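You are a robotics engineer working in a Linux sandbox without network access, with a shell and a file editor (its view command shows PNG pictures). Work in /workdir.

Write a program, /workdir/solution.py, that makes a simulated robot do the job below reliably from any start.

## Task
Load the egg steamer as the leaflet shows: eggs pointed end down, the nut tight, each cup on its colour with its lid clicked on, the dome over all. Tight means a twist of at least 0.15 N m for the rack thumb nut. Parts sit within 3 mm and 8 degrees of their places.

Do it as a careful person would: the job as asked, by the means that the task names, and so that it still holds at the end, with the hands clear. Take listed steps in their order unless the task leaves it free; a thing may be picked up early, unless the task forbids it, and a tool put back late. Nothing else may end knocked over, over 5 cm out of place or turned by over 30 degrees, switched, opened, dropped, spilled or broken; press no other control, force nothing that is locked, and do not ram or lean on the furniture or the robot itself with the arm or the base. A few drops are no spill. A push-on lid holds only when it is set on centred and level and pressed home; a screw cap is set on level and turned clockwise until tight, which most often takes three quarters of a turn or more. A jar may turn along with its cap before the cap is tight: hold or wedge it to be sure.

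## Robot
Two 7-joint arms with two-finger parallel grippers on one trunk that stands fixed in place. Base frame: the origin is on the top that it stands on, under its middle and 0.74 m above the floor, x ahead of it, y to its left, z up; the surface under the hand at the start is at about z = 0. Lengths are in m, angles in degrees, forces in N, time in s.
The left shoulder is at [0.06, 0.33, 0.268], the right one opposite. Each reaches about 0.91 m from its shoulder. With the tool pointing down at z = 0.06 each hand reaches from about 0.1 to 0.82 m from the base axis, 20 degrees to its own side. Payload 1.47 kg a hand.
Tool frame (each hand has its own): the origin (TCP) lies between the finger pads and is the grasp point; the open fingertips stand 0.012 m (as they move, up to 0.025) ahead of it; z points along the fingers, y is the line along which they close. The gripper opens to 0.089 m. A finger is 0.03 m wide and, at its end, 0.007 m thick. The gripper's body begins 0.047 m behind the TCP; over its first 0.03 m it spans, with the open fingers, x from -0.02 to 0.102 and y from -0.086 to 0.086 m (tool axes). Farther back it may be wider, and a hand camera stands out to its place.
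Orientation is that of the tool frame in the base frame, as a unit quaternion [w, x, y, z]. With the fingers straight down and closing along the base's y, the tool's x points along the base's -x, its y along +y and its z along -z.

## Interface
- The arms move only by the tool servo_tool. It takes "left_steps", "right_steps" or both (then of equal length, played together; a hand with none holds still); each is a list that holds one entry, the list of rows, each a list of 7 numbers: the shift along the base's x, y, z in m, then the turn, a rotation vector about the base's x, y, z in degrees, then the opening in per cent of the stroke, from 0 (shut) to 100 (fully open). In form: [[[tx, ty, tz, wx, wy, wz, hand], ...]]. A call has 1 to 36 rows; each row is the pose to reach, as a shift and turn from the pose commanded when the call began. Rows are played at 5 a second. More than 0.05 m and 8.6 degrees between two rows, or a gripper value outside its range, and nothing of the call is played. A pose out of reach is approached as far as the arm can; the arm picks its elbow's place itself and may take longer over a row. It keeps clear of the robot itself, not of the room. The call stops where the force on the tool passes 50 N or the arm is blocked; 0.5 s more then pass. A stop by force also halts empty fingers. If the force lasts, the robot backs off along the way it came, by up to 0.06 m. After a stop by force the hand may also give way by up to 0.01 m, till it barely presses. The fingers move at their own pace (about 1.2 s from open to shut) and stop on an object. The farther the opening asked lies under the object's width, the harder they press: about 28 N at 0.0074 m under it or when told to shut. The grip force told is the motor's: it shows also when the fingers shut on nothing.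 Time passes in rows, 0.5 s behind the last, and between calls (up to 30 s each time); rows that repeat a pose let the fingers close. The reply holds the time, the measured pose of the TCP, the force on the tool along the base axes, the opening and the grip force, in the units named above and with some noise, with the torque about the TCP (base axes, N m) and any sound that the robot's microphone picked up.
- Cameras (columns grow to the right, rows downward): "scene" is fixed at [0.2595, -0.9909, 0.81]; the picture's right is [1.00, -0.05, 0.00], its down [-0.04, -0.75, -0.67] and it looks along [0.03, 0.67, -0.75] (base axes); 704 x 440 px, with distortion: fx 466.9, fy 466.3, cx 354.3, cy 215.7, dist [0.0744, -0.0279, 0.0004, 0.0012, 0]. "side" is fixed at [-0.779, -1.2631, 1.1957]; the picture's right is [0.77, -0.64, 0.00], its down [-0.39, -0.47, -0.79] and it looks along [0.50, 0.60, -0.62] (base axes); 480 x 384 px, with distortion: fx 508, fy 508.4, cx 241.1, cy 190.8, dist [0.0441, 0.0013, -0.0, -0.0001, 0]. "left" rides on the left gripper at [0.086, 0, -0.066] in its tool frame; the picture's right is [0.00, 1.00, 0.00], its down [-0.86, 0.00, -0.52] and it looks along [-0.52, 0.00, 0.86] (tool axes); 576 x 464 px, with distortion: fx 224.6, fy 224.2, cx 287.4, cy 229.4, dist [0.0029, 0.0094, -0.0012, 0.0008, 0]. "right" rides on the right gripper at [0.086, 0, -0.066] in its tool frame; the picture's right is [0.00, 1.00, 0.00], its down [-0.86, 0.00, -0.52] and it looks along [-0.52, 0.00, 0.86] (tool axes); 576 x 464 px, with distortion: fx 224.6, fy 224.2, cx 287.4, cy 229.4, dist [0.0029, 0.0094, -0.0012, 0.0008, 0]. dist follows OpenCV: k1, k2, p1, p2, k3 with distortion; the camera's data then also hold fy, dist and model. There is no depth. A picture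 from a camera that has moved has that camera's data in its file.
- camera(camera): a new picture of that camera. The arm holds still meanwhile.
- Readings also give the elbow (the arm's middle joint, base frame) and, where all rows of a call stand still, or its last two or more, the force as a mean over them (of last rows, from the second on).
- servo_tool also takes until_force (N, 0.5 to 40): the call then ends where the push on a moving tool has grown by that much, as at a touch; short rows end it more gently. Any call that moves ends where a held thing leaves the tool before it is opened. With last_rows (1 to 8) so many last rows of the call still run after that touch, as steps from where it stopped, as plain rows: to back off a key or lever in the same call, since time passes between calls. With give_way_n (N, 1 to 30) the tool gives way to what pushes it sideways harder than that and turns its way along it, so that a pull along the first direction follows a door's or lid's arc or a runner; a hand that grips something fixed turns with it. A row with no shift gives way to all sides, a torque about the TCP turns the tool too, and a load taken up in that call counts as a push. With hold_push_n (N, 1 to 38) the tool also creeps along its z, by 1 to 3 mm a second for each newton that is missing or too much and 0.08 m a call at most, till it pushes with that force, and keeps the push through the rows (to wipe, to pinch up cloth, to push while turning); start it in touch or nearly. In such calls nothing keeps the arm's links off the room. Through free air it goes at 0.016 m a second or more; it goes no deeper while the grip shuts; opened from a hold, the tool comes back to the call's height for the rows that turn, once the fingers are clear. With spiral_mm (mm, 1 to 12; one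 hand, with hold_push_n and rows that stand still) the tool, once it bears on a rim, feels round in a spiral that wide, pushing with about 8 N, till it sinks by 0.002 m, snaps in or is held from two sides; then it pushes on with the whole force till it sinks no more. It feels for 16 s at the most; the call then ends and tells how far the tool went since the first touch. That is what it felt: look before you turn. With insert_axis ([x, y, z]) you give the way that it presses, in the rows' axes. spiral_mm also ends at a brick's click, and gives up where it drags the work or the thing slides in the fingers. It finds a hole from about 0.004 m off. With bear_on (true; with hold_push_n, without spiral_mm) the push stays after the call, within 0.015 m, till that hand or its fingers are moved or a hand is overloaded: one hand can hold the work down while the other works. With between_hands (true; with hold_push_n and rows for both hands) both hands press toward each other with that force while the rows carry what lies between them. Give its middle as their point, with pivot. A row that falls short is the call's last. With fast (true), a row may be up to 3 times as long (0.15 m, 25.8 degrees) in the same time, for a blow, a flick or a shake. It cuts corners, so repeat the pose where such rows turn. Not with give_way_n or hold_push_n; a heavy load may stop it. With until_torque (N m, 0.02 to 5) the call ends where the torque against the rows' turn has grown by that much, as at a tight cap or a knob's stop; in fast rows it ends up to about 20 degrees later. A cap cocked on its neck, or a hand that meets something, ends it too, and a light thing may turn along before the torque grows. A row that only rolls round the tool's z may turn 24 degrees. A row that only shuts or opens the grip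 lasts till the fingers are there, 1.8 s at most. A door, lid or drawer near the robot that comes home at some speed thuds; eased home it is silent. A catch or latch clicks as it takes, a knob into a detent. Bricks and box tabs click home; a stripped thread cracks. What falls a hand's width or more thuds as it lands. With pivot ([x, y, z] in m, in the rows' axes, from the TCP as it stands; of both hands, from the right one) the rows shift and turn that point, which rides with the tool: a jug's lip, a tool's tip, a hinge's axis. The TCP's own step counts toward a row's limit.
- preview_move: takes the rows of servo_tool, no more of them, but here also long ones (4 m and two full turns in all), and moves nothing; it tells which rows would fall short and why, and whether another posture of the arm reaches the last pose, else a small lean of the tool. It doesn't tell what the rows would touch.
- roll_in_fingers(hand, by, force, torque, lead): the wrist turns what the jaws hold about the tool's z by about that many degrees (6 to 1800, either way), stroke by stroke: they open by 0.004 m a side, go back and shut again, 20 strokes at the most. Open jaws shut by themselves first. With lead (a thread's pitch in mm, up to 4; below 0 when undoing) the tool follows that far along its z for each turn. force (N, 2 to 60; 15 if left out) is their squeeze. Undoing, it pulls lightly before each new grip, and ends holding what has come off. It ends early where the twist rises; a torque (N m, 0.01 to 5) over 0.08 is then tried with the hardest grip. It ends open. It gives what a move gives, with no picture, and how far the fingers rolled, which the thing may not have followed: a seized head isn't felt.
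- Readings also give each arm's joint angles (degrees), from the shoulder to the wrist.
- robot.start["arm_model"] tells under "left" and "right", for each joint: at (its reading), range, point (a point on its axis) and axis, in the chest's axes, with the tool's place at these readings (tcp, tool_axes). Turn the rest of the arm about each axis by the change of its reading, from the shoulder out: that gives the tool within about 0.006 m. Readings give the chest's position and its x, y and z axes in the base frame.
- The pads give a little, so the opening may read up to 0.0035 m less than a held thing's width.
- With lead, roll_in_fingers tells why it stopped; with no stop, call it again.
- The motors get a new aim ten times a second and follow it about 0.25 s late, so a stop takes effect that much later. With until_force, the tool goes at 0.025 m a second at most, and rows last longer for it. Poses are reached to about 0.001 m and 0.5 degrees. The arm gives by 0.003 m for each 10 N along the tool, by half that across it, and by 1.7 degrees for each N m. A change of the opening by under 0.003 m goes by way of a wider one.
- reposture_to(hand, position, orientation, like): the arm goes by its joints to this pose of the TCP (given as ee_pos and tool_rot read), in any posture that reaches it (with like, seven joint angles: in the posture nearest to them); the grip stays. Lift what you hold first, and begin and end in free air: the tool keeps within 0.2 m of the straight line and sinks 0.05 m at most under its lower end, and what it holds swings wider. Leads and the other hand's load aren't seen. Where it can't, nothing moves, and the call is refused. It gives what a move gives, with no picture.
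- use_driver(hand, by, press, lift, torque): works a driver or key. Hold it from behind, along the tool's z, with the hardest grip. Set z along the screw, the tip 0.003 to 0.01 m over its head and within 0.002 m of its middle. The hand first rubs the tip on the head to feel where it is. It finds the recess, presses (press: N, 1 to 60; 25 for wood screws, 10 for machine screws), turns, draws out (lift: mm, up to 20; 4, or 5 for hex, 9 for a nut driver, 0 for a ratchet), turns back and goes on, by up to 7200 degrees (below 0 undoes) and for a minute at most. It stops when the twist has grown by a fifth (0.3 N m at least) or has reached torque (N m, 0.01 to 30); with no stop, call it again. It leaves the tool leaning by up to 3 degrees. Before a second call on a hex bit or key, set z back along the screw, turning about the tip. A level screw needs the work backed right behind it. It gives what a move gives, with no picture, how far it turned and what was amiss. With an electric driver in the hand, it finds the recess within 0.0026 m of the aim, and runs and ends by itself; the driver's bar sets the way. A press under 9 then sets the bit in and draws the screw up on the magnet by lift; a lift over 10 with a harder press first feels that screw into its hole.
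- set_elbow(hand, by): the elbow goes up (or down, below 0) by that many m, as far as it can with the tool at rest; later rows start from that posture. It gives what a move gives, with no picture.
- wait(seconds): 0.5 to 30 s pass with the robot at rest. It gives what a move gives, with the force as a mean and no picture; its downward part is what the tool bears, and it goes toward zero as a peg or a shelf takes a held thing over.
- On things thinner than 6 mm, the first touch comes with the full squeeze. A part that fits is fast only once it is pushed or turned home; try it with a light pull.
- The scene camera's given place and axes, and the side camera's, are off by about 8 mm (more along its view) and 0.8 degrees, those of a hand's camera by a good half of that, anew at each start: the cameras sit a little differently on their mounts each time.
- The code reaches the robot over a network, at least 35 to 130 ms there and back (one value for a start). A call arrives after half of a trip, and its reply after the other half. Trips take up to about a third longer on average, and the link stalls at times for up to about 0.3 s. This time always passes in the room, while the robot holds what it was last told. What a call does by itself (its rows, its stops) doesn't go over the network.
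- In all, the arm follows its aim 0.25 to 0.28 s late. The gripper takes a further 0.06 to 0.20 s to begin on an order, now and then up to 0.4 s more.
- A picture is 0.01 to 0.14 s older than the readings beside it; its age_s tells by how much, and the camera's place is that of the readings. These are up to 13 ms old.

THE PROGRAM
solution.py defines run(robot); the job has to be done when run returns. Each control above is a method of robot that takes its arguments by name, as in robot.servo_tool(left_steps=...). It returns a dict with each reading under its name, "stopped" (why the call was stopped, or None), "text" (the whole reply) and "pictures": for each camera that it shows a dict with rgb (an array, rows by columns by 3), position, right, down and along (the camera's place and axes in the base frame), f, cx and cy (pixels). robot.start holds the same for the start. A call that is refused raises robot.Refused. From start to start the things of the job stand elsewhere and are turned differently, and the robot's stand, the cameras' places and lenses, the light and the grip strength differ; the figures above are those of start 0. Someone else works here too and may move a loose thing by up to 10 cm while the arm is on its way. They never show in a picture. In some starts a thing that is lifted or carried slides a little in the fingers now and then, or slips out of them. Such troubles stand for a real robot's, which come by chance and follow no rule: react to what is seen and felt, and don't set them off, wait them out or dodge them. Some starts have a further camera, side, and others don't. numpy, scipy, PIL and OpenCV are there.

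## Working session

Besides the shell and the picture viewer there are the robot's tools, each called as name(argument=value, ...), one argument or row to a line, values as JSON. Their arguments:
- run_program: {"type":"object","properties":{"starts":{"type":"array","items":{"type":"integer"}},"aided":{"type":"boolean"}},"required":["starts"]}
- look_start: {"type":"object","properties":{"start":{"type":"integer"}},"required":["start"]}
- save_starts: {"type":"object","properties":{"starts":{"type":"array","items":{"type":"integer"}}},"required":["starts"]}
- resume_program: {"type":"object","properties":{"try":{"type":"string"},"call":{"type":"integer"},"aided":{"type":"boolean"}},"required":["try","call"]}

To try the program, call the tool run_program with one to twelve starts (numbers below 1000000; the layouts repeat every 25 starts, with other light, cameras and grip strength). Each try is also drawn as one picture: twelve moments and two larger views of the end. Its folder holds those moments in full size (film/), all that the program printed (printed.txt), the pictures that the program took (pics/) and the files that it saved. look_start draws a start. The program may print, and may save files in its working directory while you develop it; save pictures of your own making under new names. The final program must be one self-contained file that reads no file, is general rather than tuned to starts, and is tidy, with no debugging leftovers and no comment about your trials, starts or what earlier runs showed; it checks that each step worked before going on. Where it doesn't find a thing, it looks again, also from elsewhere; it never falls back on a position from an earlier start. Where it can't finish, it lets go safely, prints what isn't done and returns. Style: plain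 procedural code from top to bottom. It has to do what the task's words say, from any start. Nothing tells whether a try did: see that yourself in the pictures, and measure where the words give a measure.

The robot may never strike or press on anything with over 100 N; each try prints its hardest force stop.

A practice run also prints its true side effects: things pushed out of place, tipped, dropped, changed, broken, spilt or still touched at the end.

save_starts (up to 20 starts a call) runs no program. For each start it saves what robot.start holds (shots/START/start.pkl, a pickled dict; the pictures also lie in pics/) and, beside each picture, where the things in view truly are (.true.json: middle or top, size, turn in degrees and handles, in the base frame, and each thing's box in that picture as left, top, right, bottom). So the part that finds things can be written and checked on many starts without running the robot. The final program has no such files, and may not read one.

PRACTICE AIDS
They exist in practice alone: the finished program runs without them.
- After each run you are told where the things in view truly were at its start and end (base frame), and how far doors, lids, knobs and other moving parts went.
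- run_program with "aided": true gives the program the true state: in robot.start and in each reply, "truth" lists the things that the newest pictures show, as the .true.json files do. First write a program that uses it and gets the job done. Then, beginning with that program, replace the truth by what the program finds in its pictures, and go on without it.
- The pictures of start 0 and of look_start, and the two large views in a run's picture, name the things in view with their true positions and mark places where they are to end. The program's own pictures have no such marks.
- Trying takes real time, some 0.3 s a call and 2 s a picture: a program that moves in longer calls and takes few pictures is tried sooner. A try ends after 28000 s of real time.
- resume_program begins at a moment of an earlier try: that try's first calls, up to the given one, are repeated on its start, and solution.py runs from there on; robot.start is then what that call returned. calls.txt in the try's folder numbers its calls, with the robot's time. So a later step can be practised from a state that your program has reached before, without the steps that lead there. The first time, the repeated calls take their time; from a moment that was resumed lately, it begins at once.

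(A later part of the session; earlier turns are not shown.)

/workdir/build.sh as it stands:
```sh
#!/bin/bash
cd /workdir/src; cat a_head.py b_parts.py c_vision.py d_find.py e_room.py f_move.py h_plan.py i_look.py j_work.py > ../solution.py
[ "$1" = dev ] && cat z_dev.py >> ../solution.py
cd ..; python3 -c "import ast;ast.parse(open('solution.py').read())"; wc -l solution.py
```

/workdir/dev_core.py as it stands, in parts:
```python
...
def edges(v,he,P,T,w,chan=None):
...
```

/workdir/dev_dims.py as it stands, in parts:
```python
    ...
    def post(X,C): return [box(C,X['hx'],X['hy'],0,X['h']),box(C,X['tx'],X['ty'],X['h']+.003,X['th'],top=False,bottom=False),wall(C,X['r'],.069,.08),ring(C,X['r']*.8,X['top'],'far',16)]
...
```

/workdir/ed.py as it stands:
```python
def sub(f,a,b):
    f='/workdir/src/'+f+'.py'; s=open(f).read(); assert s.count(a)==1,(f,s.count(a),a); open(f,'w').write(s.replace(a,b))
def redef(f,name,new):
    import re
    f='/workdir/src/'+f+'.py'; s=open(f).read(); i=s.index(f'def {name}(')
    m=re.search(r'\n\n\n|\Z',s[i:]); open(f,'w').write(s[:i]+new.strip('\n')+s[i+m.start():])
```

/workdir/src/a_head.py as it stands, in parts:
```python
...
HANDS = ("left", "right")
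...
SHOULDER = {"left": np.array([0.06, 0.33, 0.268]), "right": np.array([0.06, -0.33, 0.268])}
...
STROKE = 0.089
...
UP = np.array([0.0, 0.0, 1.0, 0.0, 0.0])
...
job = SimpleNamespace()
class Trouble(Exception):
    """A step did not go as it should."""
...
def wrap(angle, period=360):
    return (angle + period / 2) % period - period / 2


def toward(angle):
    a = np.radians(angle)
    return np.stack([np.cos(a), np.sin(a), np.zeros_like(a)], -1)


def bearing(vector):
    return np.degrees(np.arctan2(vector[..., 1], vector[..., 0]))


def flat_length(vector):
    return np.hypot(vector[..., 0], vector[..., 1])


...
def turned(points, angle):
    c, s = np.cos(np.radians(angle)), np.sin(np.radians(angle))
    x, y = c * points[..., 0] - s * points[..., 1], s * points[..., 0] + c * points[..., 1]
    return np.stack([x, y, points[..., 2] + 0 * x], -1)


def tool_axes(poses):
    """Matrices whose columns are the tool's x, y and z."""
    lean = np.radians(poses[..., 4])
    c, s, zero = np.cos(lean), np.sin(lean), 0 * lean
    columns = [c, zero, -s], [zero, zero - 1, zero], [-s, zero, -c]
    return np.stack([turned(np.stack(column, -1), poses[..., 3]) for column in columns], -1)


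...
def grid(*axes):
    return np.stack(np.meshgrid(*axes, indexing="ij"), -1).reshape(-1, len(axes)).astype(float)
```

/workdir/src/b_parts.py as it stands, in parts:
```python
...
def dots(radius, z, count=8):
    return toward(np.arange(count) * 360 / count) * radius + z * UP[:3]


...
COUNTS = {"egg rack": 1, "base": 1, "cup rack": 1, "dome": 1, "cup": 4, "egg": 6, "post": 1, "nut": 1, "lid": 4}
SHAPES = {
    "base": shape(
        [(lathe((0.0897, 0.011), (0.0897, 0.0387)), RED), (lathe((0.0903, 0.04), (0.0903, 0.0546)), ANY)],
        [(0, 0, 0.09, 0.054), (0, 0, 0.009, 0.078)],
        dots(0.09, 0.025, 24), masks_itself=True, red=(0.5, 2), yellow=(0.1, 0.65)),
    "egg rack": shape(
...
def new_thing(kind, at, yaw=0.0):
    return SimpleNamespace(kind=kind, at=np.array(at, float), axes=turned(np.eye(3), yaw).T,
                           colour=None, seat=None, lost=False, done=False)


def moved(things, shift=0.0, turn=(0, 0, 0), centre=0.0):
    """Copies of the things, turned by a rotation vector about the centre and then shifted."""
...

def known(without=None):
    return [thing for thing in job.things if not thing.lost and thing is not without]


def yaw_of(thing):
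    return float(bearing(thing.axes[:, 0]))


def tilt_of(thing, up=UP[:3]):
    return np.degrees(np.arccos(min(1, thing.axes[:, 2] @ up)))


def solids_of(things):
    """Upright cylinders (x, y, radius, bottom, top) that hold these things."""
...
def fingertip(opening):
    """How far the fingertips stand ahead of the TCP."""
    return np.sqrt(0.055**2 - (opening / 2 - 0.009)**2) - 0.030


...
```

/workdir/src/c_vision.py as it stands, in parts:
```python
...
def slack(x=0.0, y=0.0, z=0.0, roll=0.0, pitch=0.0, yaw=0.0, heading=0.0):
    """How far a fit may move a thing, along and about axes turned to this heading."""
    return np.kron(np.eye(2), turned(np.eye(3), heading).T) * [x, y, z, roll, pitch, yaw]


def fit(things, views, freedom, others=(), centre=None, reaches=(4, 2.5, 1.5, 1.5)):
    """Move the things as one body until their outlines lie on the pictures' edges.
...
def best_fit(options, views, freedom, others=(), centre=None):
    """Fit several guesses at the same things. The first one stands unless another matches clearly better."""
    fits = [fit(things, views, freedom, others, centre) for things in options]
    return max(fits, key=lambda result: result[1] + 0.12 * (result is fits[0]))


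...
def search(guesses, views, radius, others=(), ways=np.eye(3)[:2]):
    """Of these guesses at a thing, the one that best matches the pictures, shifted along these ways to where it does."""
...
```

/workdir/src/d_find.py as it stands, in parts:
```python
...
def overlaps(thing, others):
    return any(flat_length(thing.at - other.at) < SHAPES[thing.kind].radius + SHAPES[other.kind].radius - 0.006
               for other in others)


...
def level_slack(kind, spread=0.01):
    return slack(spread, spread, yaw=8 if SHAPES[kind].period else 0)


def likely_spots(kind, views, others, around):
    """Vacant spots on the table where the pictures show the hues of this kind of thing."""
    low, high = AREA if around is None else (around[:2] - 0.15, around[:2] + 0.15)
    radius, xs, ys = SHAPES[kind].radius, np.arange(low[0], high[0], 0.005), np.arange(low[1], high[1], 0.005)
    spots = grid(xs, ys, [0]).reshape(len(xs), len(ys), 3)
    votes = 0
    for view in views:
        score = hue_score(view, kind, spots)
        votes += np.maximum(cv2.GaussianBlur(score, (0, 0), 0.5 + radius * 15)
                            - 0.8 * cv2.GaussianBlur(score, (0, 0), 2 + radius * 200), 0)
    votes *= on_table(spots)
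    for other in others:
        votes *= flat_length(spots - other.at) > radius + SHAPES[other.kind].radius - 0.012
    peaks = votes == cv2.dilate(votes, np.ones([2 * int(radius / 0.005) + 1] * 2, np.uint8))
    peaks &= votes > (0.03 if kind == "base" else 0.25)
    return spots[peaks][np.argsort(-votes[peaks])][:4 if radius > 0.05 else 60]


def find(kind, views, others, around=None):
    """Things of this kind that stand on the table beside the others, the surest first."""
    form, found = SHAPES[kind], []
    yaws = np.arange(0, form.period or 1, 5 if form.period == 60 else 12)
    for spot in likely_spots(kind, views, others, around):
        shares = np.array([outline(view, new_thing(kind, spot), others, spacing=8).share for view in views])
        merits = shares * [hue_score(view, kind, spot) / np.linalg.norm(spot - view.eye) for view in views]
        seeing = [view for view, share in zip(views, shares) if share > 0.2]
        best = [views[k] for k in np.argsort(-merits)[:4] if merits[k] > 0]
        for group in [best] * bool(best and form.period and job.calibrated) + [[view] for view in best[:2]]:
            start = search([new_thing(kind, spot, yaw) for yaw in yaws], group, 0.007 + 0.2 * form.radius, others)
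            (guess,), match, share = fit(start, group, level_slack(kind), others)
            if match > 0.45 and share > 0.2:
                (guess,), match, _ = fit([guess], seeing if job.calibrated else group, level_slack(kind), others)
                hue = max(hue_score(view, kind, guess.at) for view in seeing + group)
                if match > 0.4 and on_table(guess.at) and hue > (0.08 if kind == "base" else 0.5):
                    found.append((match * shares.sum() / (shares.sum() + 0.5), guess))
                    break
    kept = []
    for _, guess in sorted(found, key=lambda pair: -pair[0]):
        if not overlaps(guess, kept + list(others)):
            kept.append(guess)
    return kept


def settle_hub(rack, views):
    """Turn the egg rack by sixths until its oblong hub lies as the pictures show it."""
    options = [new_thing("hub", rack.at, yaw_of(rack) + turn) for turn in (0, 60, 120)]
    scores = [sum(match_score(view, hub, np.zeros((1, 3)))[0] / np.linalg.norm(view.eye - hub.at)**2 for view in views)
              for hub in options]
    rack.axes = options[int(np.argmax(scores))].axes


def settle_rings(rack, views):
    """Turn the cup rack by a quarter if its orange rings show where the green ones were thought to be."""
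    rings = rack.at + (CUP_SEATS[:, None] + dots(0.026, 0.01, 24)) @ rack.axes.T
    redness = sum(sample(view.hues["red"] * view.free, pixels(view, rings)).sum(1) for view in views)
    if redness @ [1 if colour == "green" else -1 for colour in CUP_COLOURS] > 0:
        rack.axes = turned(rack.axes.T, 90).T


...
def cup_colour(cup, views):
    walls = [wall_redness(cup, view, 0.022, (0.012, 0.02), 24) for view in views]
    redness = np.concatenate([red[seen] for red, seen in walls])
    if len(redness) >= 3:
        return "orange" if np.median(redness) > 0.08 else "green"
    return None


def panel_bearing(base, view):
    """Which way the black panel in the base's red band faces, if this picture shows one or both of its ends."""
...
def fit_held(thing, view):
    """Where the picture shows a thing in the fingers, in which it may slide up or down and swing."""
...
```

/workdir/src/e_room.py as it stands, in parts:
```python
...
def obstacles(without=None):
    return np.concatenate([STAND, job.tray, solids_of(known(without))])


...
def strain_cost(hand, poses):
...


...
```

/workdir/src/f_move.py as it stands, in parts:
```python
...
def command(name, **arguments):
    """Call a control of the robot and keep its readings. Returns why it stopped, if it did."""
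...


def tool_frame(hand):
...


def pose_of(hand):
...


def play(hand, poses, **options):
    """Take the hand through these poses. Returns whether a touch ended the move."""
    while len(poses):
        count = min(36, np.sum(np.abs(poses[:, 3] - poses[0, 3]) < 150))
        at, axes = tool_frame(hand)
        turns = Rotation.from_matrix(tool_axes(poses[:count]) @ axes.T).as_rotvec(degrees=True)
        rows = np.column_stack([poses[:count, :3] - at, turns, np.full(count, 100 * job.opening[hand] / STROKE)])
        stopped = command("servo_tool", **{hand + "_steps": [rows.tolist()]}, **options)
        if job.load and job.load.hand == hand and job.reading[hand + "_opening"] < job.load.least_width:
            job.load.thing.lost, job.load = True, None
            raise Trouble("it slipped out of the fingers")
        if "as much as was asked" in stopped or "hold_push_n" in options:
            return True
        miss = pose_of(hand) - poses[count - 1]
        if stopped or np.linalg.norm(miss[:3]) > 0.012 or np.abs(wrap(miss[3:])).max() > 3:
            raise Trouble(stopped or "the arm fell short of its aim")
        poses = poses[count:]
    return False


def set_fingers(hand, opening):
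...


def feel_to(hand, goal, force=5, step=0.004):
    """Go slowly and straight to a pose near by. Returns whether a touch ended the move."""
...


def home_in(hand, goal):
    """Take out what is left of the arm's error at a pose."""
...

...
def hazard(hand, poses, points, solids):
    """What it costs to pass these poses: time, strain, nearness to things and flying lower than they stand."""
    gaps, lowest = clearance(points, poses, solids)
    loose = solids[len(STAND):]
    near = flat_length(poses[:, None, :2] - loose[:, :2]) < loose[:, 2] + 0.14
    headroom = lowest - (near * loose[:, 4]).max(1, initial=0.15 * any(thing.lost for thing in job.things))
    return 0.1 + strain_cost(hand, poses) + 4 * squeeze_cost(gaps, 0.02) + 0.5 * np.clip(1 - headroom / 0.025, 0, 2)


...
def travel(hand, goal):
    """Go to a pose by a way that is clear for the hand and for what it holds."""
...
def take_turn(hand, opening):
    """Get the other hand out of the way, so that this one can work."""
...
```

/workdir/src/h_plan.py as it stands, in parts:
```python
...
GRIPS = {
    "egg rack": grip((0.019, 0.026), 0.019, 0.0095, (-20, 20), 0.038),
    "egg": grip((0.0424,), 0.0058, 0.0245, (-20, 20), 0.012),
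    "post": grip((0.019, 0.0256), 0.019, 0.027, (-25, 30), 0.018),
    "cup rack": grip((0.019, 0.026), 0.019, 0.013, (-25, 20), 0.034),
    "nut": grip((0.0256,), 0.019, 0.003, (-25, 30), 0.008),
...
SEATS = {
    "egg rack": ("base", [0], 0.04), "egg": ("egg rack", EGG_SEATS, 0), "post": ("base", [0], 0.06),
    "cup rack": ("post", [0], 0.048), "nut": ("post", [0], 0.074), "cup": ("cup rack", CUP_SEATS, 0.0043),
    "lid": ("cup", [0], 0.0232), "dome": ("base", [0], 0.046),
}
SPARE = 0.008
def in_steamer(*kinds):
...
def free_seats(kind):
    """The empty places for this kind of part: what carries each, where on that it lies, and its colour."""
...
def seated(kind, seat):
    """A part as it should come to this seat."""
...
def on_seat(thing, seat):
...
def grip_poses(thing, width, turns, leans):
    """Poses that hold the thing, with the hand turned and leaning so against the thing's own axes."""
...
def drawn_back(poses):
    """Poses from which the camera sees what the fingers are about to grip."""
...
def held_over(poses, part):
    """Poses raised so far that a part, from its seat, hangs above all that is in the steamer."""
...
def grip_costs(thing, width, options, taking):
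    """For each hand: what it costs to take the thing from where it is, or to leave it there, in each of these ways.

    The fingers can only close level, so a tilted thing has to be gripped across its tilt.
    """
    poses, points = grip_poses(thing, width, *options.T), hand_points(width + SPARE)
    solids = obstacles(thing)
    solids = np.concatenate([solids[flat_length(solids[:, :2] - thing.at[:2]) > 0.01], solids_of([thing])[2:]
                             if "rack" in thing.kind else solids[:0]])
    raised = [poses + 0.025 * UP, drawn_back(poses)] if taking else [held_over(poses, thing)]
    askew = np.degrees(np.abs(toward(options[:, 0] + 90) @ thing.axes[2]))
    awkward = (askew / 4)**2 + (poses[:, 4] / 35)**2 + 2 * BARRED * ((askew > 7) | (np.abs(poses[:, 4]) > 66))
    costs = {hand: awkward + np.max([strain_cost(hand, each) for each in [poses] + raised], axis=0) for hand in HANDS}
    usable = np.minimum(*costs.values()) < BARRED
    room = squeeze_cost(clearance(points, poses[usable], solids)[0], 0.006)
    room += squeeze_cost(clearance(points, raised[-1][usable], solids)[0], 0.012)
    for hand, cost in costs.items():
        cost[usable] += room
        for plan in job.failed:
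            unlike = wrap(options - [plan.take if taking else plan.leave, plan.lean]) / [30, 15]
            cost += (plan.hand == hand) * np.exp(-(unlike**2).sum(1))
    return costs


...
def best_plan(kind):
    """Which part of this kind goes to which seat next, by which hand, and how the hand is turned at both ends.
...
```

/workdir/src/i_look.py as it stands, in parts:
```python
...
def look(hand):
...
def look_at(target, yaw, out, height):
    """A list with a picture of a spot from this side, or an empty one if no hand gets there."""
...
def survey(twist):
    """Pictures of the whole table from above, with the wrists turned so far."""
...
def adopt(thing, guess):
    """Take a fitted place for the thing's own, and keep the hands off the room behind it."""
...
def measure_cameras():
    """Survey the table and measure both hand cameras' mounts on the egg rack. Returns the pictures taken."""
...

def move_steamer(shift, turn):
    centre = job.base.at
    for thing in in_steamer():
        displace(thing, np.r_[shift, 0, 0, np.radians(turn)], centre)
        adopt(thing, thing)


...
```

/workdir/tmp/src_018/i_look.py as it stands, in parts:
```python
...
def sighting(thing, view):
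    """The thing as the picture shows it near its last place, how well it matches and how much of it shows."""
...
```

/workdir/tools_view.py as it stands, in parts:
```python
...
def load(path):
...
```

```bash
cd /workdir && python3 - <<'E'
from ed import *
sub('h_plan','''    solids = obstacles(thing)
    solids = np.concatenate([solids[flat_length(solids[:, :2] - thing.at[:2]) > 0.01], solids_of([thing])[2:]
                             if "rack" in thing.kind else solids[:0]])
''','''    solids = obstacles(None if "rack" in thing.kind else thing)
    solids = solids[flat_length(solids[:, :2] - thing.at[:2]) > 0.01]
''')
redef('b_parts','known','''
def known(without=None):
    """The things whose places are known. What is in the steamer is lost along with the base."""
    return [thing for thing in job.things
            if not (thing.lost or thing.seat and job.base.lost or thing is without)]
''')
sub('f_move','''    headroom = lowest - (near * loose[:, 4]).max(1, initial=0.15 * any(thing.lost for thing in job.things))
''','''    unseen = solids_of([thing for thing in job.things if thing.lost or thing.seat and job.base.lost])
    headroom = lowest - (near * loose[:, 4]).max(1, initial=unseen[:, 4].max(initial=0))
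''')
sub('f_move','''        if job.load and job.load.hand == hand and job.reading[hand + "_opening"] < job.load.least_width:
            job.load.thing.lost, job.load = True, None
            raise Trouble("it slipped out of the fingers")
''','''        if job.load and (job.reading[job.load.hand + "_opening"] < job.load.least_width or "left the tool" in stopped):
            if flat_length(pose_of(hand) - job.load.taken) > 0.02:
                job.load.thing.at = pose_of(hand)[:3] * [1, 1, 0]
            job.load.thing.lost, job.load = True, None
            raise Trouble("it slipped out of the fingers")
''')
sub('d_find','''def settle_hub(''','''def stances(thing, spot):
    """Guesses at how a thing may stand or lie at a spot, each with its middle as high as if it stood."""
    form = SHAPES[thing.kind]
    tilts = {"egg": (20, 40, 65, 90), "post": (90,), "nut": (90,), "cup": (10,), "lid": (10,)}.get(thing.kind, ())
    angles = np.r_[grid(yaw_of(thing) + np.arange(-12, 13, 6 if form.period else 30), [0], [0]),
                   grid(range(0, 360, 24), tilts, (0, 90) if form.period else (0,))]
    middle = spot + UP[:3] * form.edges[0][0][:, 2].mean()
    return [moved([new_thing(thing.kind, spot)], 0, turn, middle)[0]
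            for turn in Rotation.from_euler("ZYZ", angles, degrees=True).as_rotvec(degrees=True)]


def find_askew(thing, views, spots):
    """The thing, in whatever way it stands or lies near one of these spots, and how well it matches."""
    others, best = known(thing), (thing, 0)
    for spot in spots:
        (guess,) = search(stances(thing, spot), views, 0.016, others, np.eye(3))
        middle = solids_of([guess])[0]
        middle = np.r_[middle[:2], middle[3:].mean()]
        (guess,), match, share = fit([guess], views, slack(0.004, 0.004, 0.004, 8, 8, 8), others, middle,
                                     (6, 4, 2.5, 1.5, 1.5))
        if tilt_of(guess) < 4 and abs(guess.at[2]) < 0.004:
            level = new_thing(thing.kind, guess.at * [1, 1, 0], yaw_of(guess))
            (guess,), match, share = fit([level], views, level_slack(thing.kind), others)
        if match > best[1] and share > 0.3:
            best = guess, match
        if best[1] > 0.7:
            break
    return best


def settle_hub(''')
s=open('src/i_look.py').read()
i=s.index('def move_steamer'); 
s=s[:i]+'''def move_steamer(shift, turn=0.0):
    stack = in_steamer()
    for thing, guess in zip(stack, moved(stack, shift, (0, 0, turn), job.base.at)):
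        adopt(thing, guess)


def relocate(thing, guess):
    """Take a found place for the thing's own. The base takes its load along, and its panel has to be read anew."""
    if thing is job.base:
        move_steamer((guess.at - thing.at) * [1, 1, 0])
        job.panel_read = False
    else:
        adopt(thing, guess)


def restock(views):
    """Seek the lost things on the table in these pictures."""
    for kind in COUNTS:
        lost = [thing for thing in job.things if thing.kind == kind and thing.lost]
        for thing, guess in zip(lost, find(kind, views, known()) if lost else ()):
            relocate(thing, guess)
            if kind == "egg rack":
                settle_hub(thing, views)
            if kind == "cup rack":
                settle_rings(thing, views)
            if kind == "cup":
                thing.colour = cup_colour(thing, views)
                thing.lost = thing.colour is None


def study(thing):
    """Look from three sides at the place where a thing was last, and find how it stands or lies there or near by."""
    views, heading = [], bearing(thing.at - SHOULDER[job.hand])
    for turn in (0, 100, -100, 50, -50, 180):
        if len(views) < 3:
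            views += look_at(thing.at, heading + turn, 0.12, 0.19 + SHAPES[thing.kind].radius)
    spots = [thing.at] + list(likely_spots(thing.kind, views, known(thing), thing.at)[:4]) if views else []
    if views and thing is not job.base and overlaps(thing, [job.base]):
        spots += [seated(thing.kind, seat).at for seat in free_seats(thing.kind)]
    guess, match = find_askew(thing, views, spots)
    thing.lost = True
    if match > 0.45:
        relocate(thing, guess)


def find_lost(views=()):
    """Find what is lost: in these pictures, else round where it was last seen, else in new surveys."""
    views = list(views)
    if views:
        restock(views)
    for thing in job.things:
        if thing.lost and thing.at.any():
            study(thing)
    for twist in (70, -70, 0):
        if len(known()) < len(job.things):
            views = views[-16:] + survey(twist)
            restock(views)
    if len(known()) < len(job.things):
        job.vain_searches += 1
        raise Trouble("not found: " + ", ".join(thing.kind for thing in job.things if thing.lost))


def read_panel():
    """Learn how the base is turned, and with it its oblong spigot, from where its panel lies."""
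    for yaw in (160, 180, 205, 135, 230, 90, 270, 45, 315, 0):
        for view in look_at(job.base.at, yaw, 0.21, 0.23):
            track_steamer(view)
            panel = panel_bearing(job.base, view)
            if panel is not None:
                move_steamer(0, panel + 90 - yaw_of(job.base))
                job.panel_read = True
                return
    raise Trouble("the base's panel is not seen")


def confirm(thing, view, least_match):
    """Check that a thing is still near its place. Returns it as the picture shows it."""
    guess, match, _ = sighting(thing, view)
    if match < least_match:
        thing.lost = True
        raise Trouble("it is not where it was seen last")
    return guess


def check_neighbours(thing, view):
    """Check that the loose things round this one are still in their places, as far as the picture shows them."""
    for other in known(thing):
        if not other.seat and flat_length(other.at - thing.at) < 0.22:
            _, match, share = sighting(other, view)
            if share > 0.7 and match < 0.2:
                other.lost = True
                raise Trouble(f"the {other.kind} beside it has moved")


def rocked(tier, angle):
    """The upper tier, upright on the base's spigot and then rocked so far about the long side of its post."""
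    (post,) = [thing for thing in tier if thing.kind == "post"]
    upright = new_thing("post", job.base.at + SEATS["post"][2] * UP[:3], yaw_of(post))
    turn = Rotation.from_rotvec(angle * upright.axes[:, 0], degrees=True) * Rotation.from_matrix(upright.axes @ post.axes.T)
    return moved(tier, upright.at - post.at, turn.as_rotvec(degrees=True), post.at)


def track_steamer(view):
    """Check that the steamer is still in its place, and see how its upper tier leans, which sits with some play."""
    tier = in_steamer("post", "cup rack", "nut", "cup", "lid") if in_steamer("cup rack") else []
    lower = in_steamer("base", "egg rack", "egg") if tier else in_steamer()
    loose = [thing for thing in known() if not thing.seat and thing.kind != "dome"]
    fitted, match, share = fit(lower, [view], slack(0.003, 0.003, yaw=2 * (len(lower) > 1)), loose + tier)
    for thing, guess in zip(lower, fitted) if match > 0.45 else ():
        adopt(thing, guess)
    if tier:
        fitted, tier_match, _ = best_fit([rocked(tier, angle) for angle in (0, -4, 4)], [view],
                                         slack(0.001, 0.001, 0.0003, 1.5, 1.5, 2), loose,
                                         job.base.at + SEATS["post"][2] * UP[:3])
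        for thing, guess in zip(tier, fitted) if tier_match > 0.35 else ():
            adopt(thing, guess)
        match = max(match, tier_match)
    if match < 0.2 and share > 0.25:
        job.base.lost = True
        raise Trouble("the steamer is not where it was seen last")


'''
open('src/i_look.py','w').write(s)
sub('d_find','def likely_spots(kind, views, others, around):','def likely_spots(kind, views, others, around=None):')
sub('d_find','def find(kind, views, others, around=None):','def find(kind, views, others):')
sub('d_find','in likely_spots(kind, views, others, around):','in likely_spots(kind, views, others):')
E
cat > src/j_work.py <<'E'
# ---------------------------------------------------------------- handling

def pick_up(plan):
    """Look at the thing from near by, lower the fingers round it, grip it and lift it a little."""
    hand, thing = plan.hand, plan.thing
    take_turn(hand, plan.width + SPARE)
    travel(hand, drawn_back(grip_poses(thing, plan.width, plan.take, plan.lean)))
    view = look(hand)
    adopt(thing, confirm(thing, view, 0.35))
    check_neighbours(thing, view)
    if thing.kind == "cup" and cup_colour(thing, [view]) not in (None, thing.colour):
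        thing.colour = cup_colour(thing, [view])
        raise Trouble("it is of the other colour")
    pose = grip_poses(thing, plan.width, plan.take, plan.lean)
    if feel_to(hand, pose + 0.025 * UP) or feel_to(hand, pose):
        thing.lost = True
        raise Trouble("the fingers met something on their way down")
    home_in(hand, pose)
    if flat_length(confirm(thing, look(hand), 0.25).at - thing.at) > 0.003:
        thing.lost = True
        raise Trouble("it has shifted")
    asked = plan.width - GRIPS[thing.kind].squeeze
    set_fingers(hand, asked)
    width = job.reading[hand + "_opening"]
    if not max(plan.width - 0.004, asked + 0.0008) < width < plan.width + 0.003:
        set_fingers(hand, plan.width + SPARE)
        thing.lost = True
        raise Trouble("the fingers did not close on it")
    job.load = SimpleNamespace(hand=hand, thing=thing, width=plan.width, least_width=(width + asked) / 2,
                               taken=pose_of(hand))
    note_grasp(squared_up(thing, plan))
    feel_to(hand, job.load.taken + 0.025 * UP, force=20)


def squared_up(thing, plan):
    """The thing as the closing fingers leave it: midway between them and square to them."""
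    at, axes = tool_frame(plan.hand)
    across = axes[:, 1]
    turn = np.degrees(np.cross(thing.axes @ toward(plan.take - 90), across))
    (thing,) = moved([thing], 0, turn, at)
    return moved([thing], across * (across @ (at - thing.at)))[0]


def note_grasp(guess):
    """Keep where the held thing is, in the frame of the tool."""
    at, axes = tool_frame(job.load.hand)
    underside = np.concatenate([dots(SHAPES[guess.kind].radius * k / 3, 0, 8 * k) for k in (1, 2, 3)])
    job.load.at, job.load.axes = (guess.at - at) @ axes, axes.T @ guess.axes
    job.load.points = job.load.at + underside @ job.load.axes.T


def follow_load():
    at, axes = tool_frame(job.load.hand)
    job.load.thing.at, job.load.thing.axes = at + axes @ job.load.at, axes @ job.load.axes


def seating_pose(part, pose):
    """The pose near this one that puts the held thing where the part should stand, level and turned like it."""
    pose, up = pose.copy(), job.load.axes[:, 2]
    pose[4] = np.degrees(np.arctan2(-up[0], -up[2]))
    if SHAPES[part.kind].period:
        pose[3] += wrap(yaw_of(part) - bearing(tool_axes(pose) @ job.load.axes[:, 0]), 180)
    pose[:3] = part.at - tool_axes(pose) @ job.load.at
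    return pose


def insert(hand, kind, goal):
    """Lower the held part until it is felt to rest. Returns whether it has come down to its seat."""
    mouth, home = goal + UP * (GRIPS[kind].depth + 0.005), goal[2] + min(0.004, 0.4 * GRIPS[kind].depth)
    if not feel_to(hand, mouth):
        home_in(hand, mouth)
    for force in {"egg": (3, 5), "lid": (12, 12)}.get(kind, (4, 9)):
        touched = feel_to(hand, goal - 0.01 * UP, force, step=0.0015)
        if "snap" in job.heard or touched and pose_of(hand)[2] < home and kind != "lid":
            return True
    if touched and kind not in ("egg", "cup", "lid"):
        play(hand, np.tile(pose_of(hand), (3, 1)), hold_push_n=8, spiral_mm=4, insert_axis=[0, 0, -1])
    return touched and pose_of(hand)[2] < home


def release():
    hand, width = job.load.hand, job.load.width
    follow_load()
    job.load = None
    set_fingers(hand, width + SPARE)


def set_down(plan):
    """Carry the held thing over its seat, see how both lie, set it in and let go."""
    hand, thing, carrier = plan.hand, plan.thing, plan.seat.carrier
    for _ in range(3):
        part = seated(thing.kind, plan.seat)
        over = held_over(seating_pose(part, grip_poses(part, plan.width, plan.leave, plan.lean)), part)
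        travel(hand, over)
        view = look(hand)
        follow_load()
        guess, match = fit_held(thing, view)
        if match > 0.35:
            note_grasp(guess)
            follow_load()
        track_steamer(view)
        if carrier.kind == "cup":
            (guess,), match, _ = fit([carrier], [view], level_slack("cup", 0.001), known(carrier))
            adopt(carrier, guess if match > 0.45 else carrier)
        job.heard = ""
        goal = seating_pose(seated(thing.kind, plan.seat), over)
        if insert(hand, thing.kind, goal):
            release()
        feel_to(hand, np.r_[goal[:2], over[2], goal[3:]], force=20)
        if not job.load:
            return
    job.panel_read = False
    raise Trouble("it does not go into its seat")


def check_seated(thing, seat):
    """See that the thing stands on its seat. Where one picture leaves a doubt, study it from several sides."""
    view = look(job.hand)
    take_seat(thing, seat, (0, 0))
    try:
        track_steamer(view)
    finally:
        thing.seat = None
    freedom = slack(0.0015, 0.0015, 0.001, 3, 3, 3 if SHAPES[thing.kind].period else 0)
    (guess,), match, _ = fit([thing], [view], freedom, known(thing), reaches=(6, 4, 2.5, 1.5, 1.5))
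    adopt(thing, guess)
    if match < 0.5 or not on_seat(thing, seat):
        study(thing)
    if thing.lost or not on_seat(thing, seat):
        raise Trouble("it is not seen on its seat")
    turn = wrap(yaw_of(thing) - yaw_of(seat.carrier), 180) if SHAPES[thing.kind].period else 0
    take_seat(thing, seat, ((thing.at - seat.carrier.at) @ seat.carrier.axes - seat.offset)[:2], turn)


def take_seat(thing, seat, off, turn=0.0):
    """Count the thing as part of the steamer, so far off the middle of its seat and turned so on it."""
    thing.at = seat.carrier.at + seat.carrier.axes @ (seat.offset + [*off, 0])
    thing.axes, thing.seat = seat.carrier.axes @ turned(np.eye(3), turn).T, seat


def upright_over(thing, height, opening, twists):
    """Bring a hand, pointing straight down, over a thing in the steamer. Returns its pose with the TCP so high on it."""
    options = []
    for hand in HANDS:
        poses = np.array([[*thing.at + height * UP[:3], bearing(thing.at - SHOULDER[hand]) + twist, 0] for twist in twists])
        costs = np.maximum(strain_cost(hand, poses), strain_cost(hand, poses + 0.05 * UP)) + 0.3 * (hand != job.hand)
        options.append((costs.min(), hand, poses[costs.argmin()]))
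    _, hand, pose = min(options)
    take_turn(hand, opening)
    travel(hand, pose + 0.05 * UP)
    track_steamer(look(hand))
    return np.r_[thing.at + height * UP[:3], pose[3:]]


def click_lid(lid):
    """Press on the middle of a lid with the shut fingertips. If it does not click, it has to be set on anew."""
    pose = upright_over(lid, 0.0103 + fingertip(0), 0, (0, 45, -45))
    feel_to(job.hand, pose + 0.014 * UP)
    feel_to(job.hand, pose - 0.01 * UP, force=20, step=0.001)
    feel_to(job.hand, pose + 0.05 * UP, force=20)
    if "snap" not in job.heard:
        lid.seat, lid.lost = None, True
        raise Trouble("it does not click on")


def tighten_nut(nut):
    """Screw the nut down until the wrist feels more than the twist that counts as tight."""
    (rack,), (width,) = in_steamer("cup rack"), GRIPS["nut"].widths
    pose = upright_over(nut, 0.004 + fingertip(width), width + SPARE, (0,))
    hand = job.hand
    if feel_to(hand, pose):
        raise Trouble("the fingers met something on their way down")
    home_in(hand, pose)
    for _ in range(6):
        stopped = command("roll_in_fingers", hand=hand, by=1080, force=15, torque=0.25, lead=1)
        if stopped:
            break
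    set_fingers(hand, width + SPARE)
    feel_to(hand, np.r_[pose_of(hand)[:2], pose[2] + 0.05, pose_of(hand)[3:]], force=20)
    view = look(hand)
    track_steamer(view)
    start = search([nut], [view], 0.008, ways=nut.axes[None, :, 2])
    (guess,), match, _ = fit(start, [view], slack(0.0005, 0.0005, 0.003), known(nut))
    adopt(nut, guess)
    if match < 0.35:
        study(nut)
    if nut.lost or not on_seat(nut, nut.seat):
        nut.seat = None
        raise Trouble("the nut has come off its post")
    if "torque asked" not in stopped:
        raise Trouble(stopped or "the nut turns without coming tight")
    if nut.at[2] > rack.at[2] + 0.023:
        raise Trouble("the nut is stuck before it is down on the rack")


def put_back():
    """Bring a held thing back over the place that it was taken from."""
    if job.load:
        travel(job.hand, job.load.taken + 0.025 * UP)


def let_go():
    """Lower a held thing straight down until it rests and release it. Lift the hand clear."""
    hand = job.hand
    if job.load:
        feel_to(hand, pose_of(hand) - UP * (pose_of(hand)[2] - job.load.taken[2] + 0.01), force=4, step=0.002)
        job.load.thing.lost = True
        release()
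    if pose_of(hand)[2] < 0.25:
        feel_to(hand, pose_of(hand) + 0.025 * UP, force=20)


def install(kind):
    """Bring one more part of this kind to its seat. Returns that part."""
    plan = best_plan(kind)
    job.failed.append(plan)
    pick_up(plan)
    set_down(plan)
    if kind == "lid":
        take_seat(plan.thing, plan.seat, (0, 0))
    else:
        check_seated(plan.thing, plan.seat)
    return plan.thing


# ----------------------------------------------------------------- the job

def begin(robot):
    job.robot, job.reading, job.heard = robot, robot.start, ""
    job.hand, job.load, job.failed, job.vain_searches = "right", None, [], 0
    job.opening = {hand: STROKE for hand in HANDS}
    job.mount, job.balance = {hand: np.zeros(6) for hand in HANDS}, {}
    job.calibrated = job.panel_read = False
    job.tray, job.far_edge = np.empty((0, 5)), 0.4
    job.things = [new_thing(kind, np.zeros(3)) for kind, count in COUNTS.items() for _ in range(count)]
    for thing in job.things:
        thing.lost = True
    job.base = next(thing for thing in job.things if thing.kind == "base")
    job.base.seat = "table"


def steps_left():
    return [kind for kind in GRIPS for thing in job.things if thing.kind == kind and not thing.done]


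def do_step(kind):
    """Set in and fasten one part, once the places of all things are known."""
    find_lost(() if job.calibrated else measure_cameras())
    if not len(job.tray):
        job.tray = np.array([[*egg.at[:2], 0.036, 0, 0.021] for egg in job.things if egg.kind == "egg"])
    if not job.panel_read:
        read_panel()
    thing = next((thing for thing in in_steamer(kind) if not thing.done), None) or install(kind)
    if kind == "nut":
        tighten_nut(thing)
    if kind == "lid" and "snap" not in job.heard:
        click_lid(thing)
    thing.done, job.failed = True, []


def attempt(label, action, *arguments):
    """Do something and tell whether it went well."""
    try:
        action(*arguments)
    except (Trouble, job.robot.Refused) as trouble:
        print(f"{label}: {trouble}")
        return False
    return True


def run(robot):
    begin(robot)
    troubles = 0
    while steps_left() and troubles < 7 and job.vain_searches < 2:
        kind = steps_left()[0]
        if attempt(kind, do_step, kind):
            troubles = 0
        else:
            troubles += 1
            attempt("putting back", put_back)
            attempt("letting go", let_go)
    for hand in HANDS:
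        attempt("parking", park, hand)
    print("Not done: " + ", ".join(steps_left()) if steps_left() else "The steamer is loaded.")
E
./build.sh; grep -l "left the tool\|slipped" runs/01[5-8]*/log.txt; grep -h -A12 "slipped" runs/018*/log.txt | cut -c1-150 | head -70
```

```text
1498 solution.py
runs/015_start3/log.txt
runs/015_start6/log.txt
runs/018_start1/log.txt
runs/018_start12/log.txt
runs/018_start8/log.txt
401 !! play Trouble it slipped out of the fingers
406 look 39 look_at right call 173
411 look 40 look_at right call 175
411 restock True []
411 PLAN egg right lean 15 w 0.0424 take 108 leave 24 cost 0.6 [150.7, -7.6, 0.0] call 175
416 look 41 pick_up right call 177
416    sight egg m0.41 s1.00 d [0.1, 0.3, 0.0] terr[-3.3, -0.3, 8.3] tilt24
421 look 42 pick_up right call 180
421    sight egg m0.41 s0.88 d [1.7, -4.5, 0.0] terr[-1.6, -4.8, 8.3] tilt24
423    fingers 0.0366 0.0443 21.9
436 look 43 set_down right call 186
436    held egg m0.30 d [-1.1, -0.4, -3.9] tilt0.4 terr[-6.5, -2.0, 4.7] tilt24
436    track 6 m0.92 s1.00 [0.8, -0.3, 0.0] y-0.0 terr[0.3, 0.2, 0.0] tilt0 yaw0.1
--
253 !! play Trouble it slipped out of the fingers
259 look 27 look_at right call 106
264 look 28 look_at right call 108
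264 restock True []
264 PLAN egg right lean 10 w 0.0424 take 24 leave 24 cost 0.2 [219.3, 30.4, 0.0] call 108
272 look 29 pick_up right call 110
272    sight egg m0.59 s1.00 d [-0.4, 0.4, 0.0] terr[-1.1, 1.8, 6.3] tilt17
279 look 30 pick_up right call 114
279    sight egg m0.42 s0.91 d [-2.7, -1.3, 0.0] terr[-3.8, 0.6, 6.3] tilt17
280    fingers 0.0366 0.0429 12.0
294 look 31 set_down right call 120
294    held egg m0.35 d [-1.1, -0.6, -2.9] tilt0.3 terr[-4.3, -1.2, 3.9] tilt16
294    track 3 m0.92 s1.00 [0.1, 0.0, 0.0] y0.0 terr[0.7, 0.6, 0.0] tilt0 yaw-0.0
--
231 !! play Trouble it slipped out of the fingers
238 look 23 look_at right call 97
246 look 24 look_at right call 101
246 restock True []
246 PLAN egg right lean 10 w 0.0424 take 42 leave 0 cost 0.4 [151.1, 15.8, 0.0] call 101
254 look 25 pick_up right call 103
254    sight egg m0.81 s1.00 d [0.1, -0.8, 0.0] terr[0.1, 0.0, -0.7] tilt0
263 look 26 pick_up right call 109
263    sight egg m0.58 s0.82 d [-0.2, -0.4, 0.0] terr[-0.0, -0.3, -0.7] tilt0
264    fingers 0.0366 0.0407 8.9
277 look 27 set_down right call 115
277    held egg m0.81 d [-0.6, 0.1, 2.7] tilt0.8 terr[-0.8, -0.3, -0.5] tilt0
277    track 2 m0.90 s0.62 [-0.5, 0.0, 0.0] y-0.1 terr[-1.2, 0.3, 0.0] tilt0 yaw0.5
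--
897 !! play Trouble it slipped out of the fingers
914    elbow right ([-0.1136, -0.3397, 0.5107], [-9.1, -41.8, -46.6, 123.7, -28.9, 88.0, 28.6]) [0.0059, -0.2684, 0.5529] [-57.7, -25.4, -13.9, 125.4,
918 look 72 look_at left call 410
920 look 73 look_at left call 412
920 restock True []
920 PLAN cup rack right lean 0 w 0.019 take 0 leave 180 cost 1.4 [341.2, 197.5, 0.0] call 412
940    elbow right ([0.0432, -0.091, 0.4452], [-75.1, -48.1, 121.2, 90.6, 43.8, 67.3, -18.5]) [0.1311, -0.1417, 0.4882] [-106.5, -32.0, 165.7, 93.1, 9
940 look 74 pick_up right call 417
940    sight cup rack m0.68 s0.91 d [-0.2, 0.0, 0.0] terr[0.0, 0.5, 0.0] tilt0 yaw0.2
947 look 75 pick_up right call 422
947    sight cup rack m0.68 s0.75 d [-0.1, -0.9, 0.0] terr[-0.0, -0.4, 0.0] tilt0 yaw0.4
949    fingers 0.0 0.0186 23.6
965    elbow right ([-0.0126, -0.5861, 0.4037], [-111.0, 72.1, 151.6, 156.2, -27.0, 93.5, -15.2]) [-0.117, -0.4905, 0.4477] [-140.7, 62.8, 168.9, 158.
```

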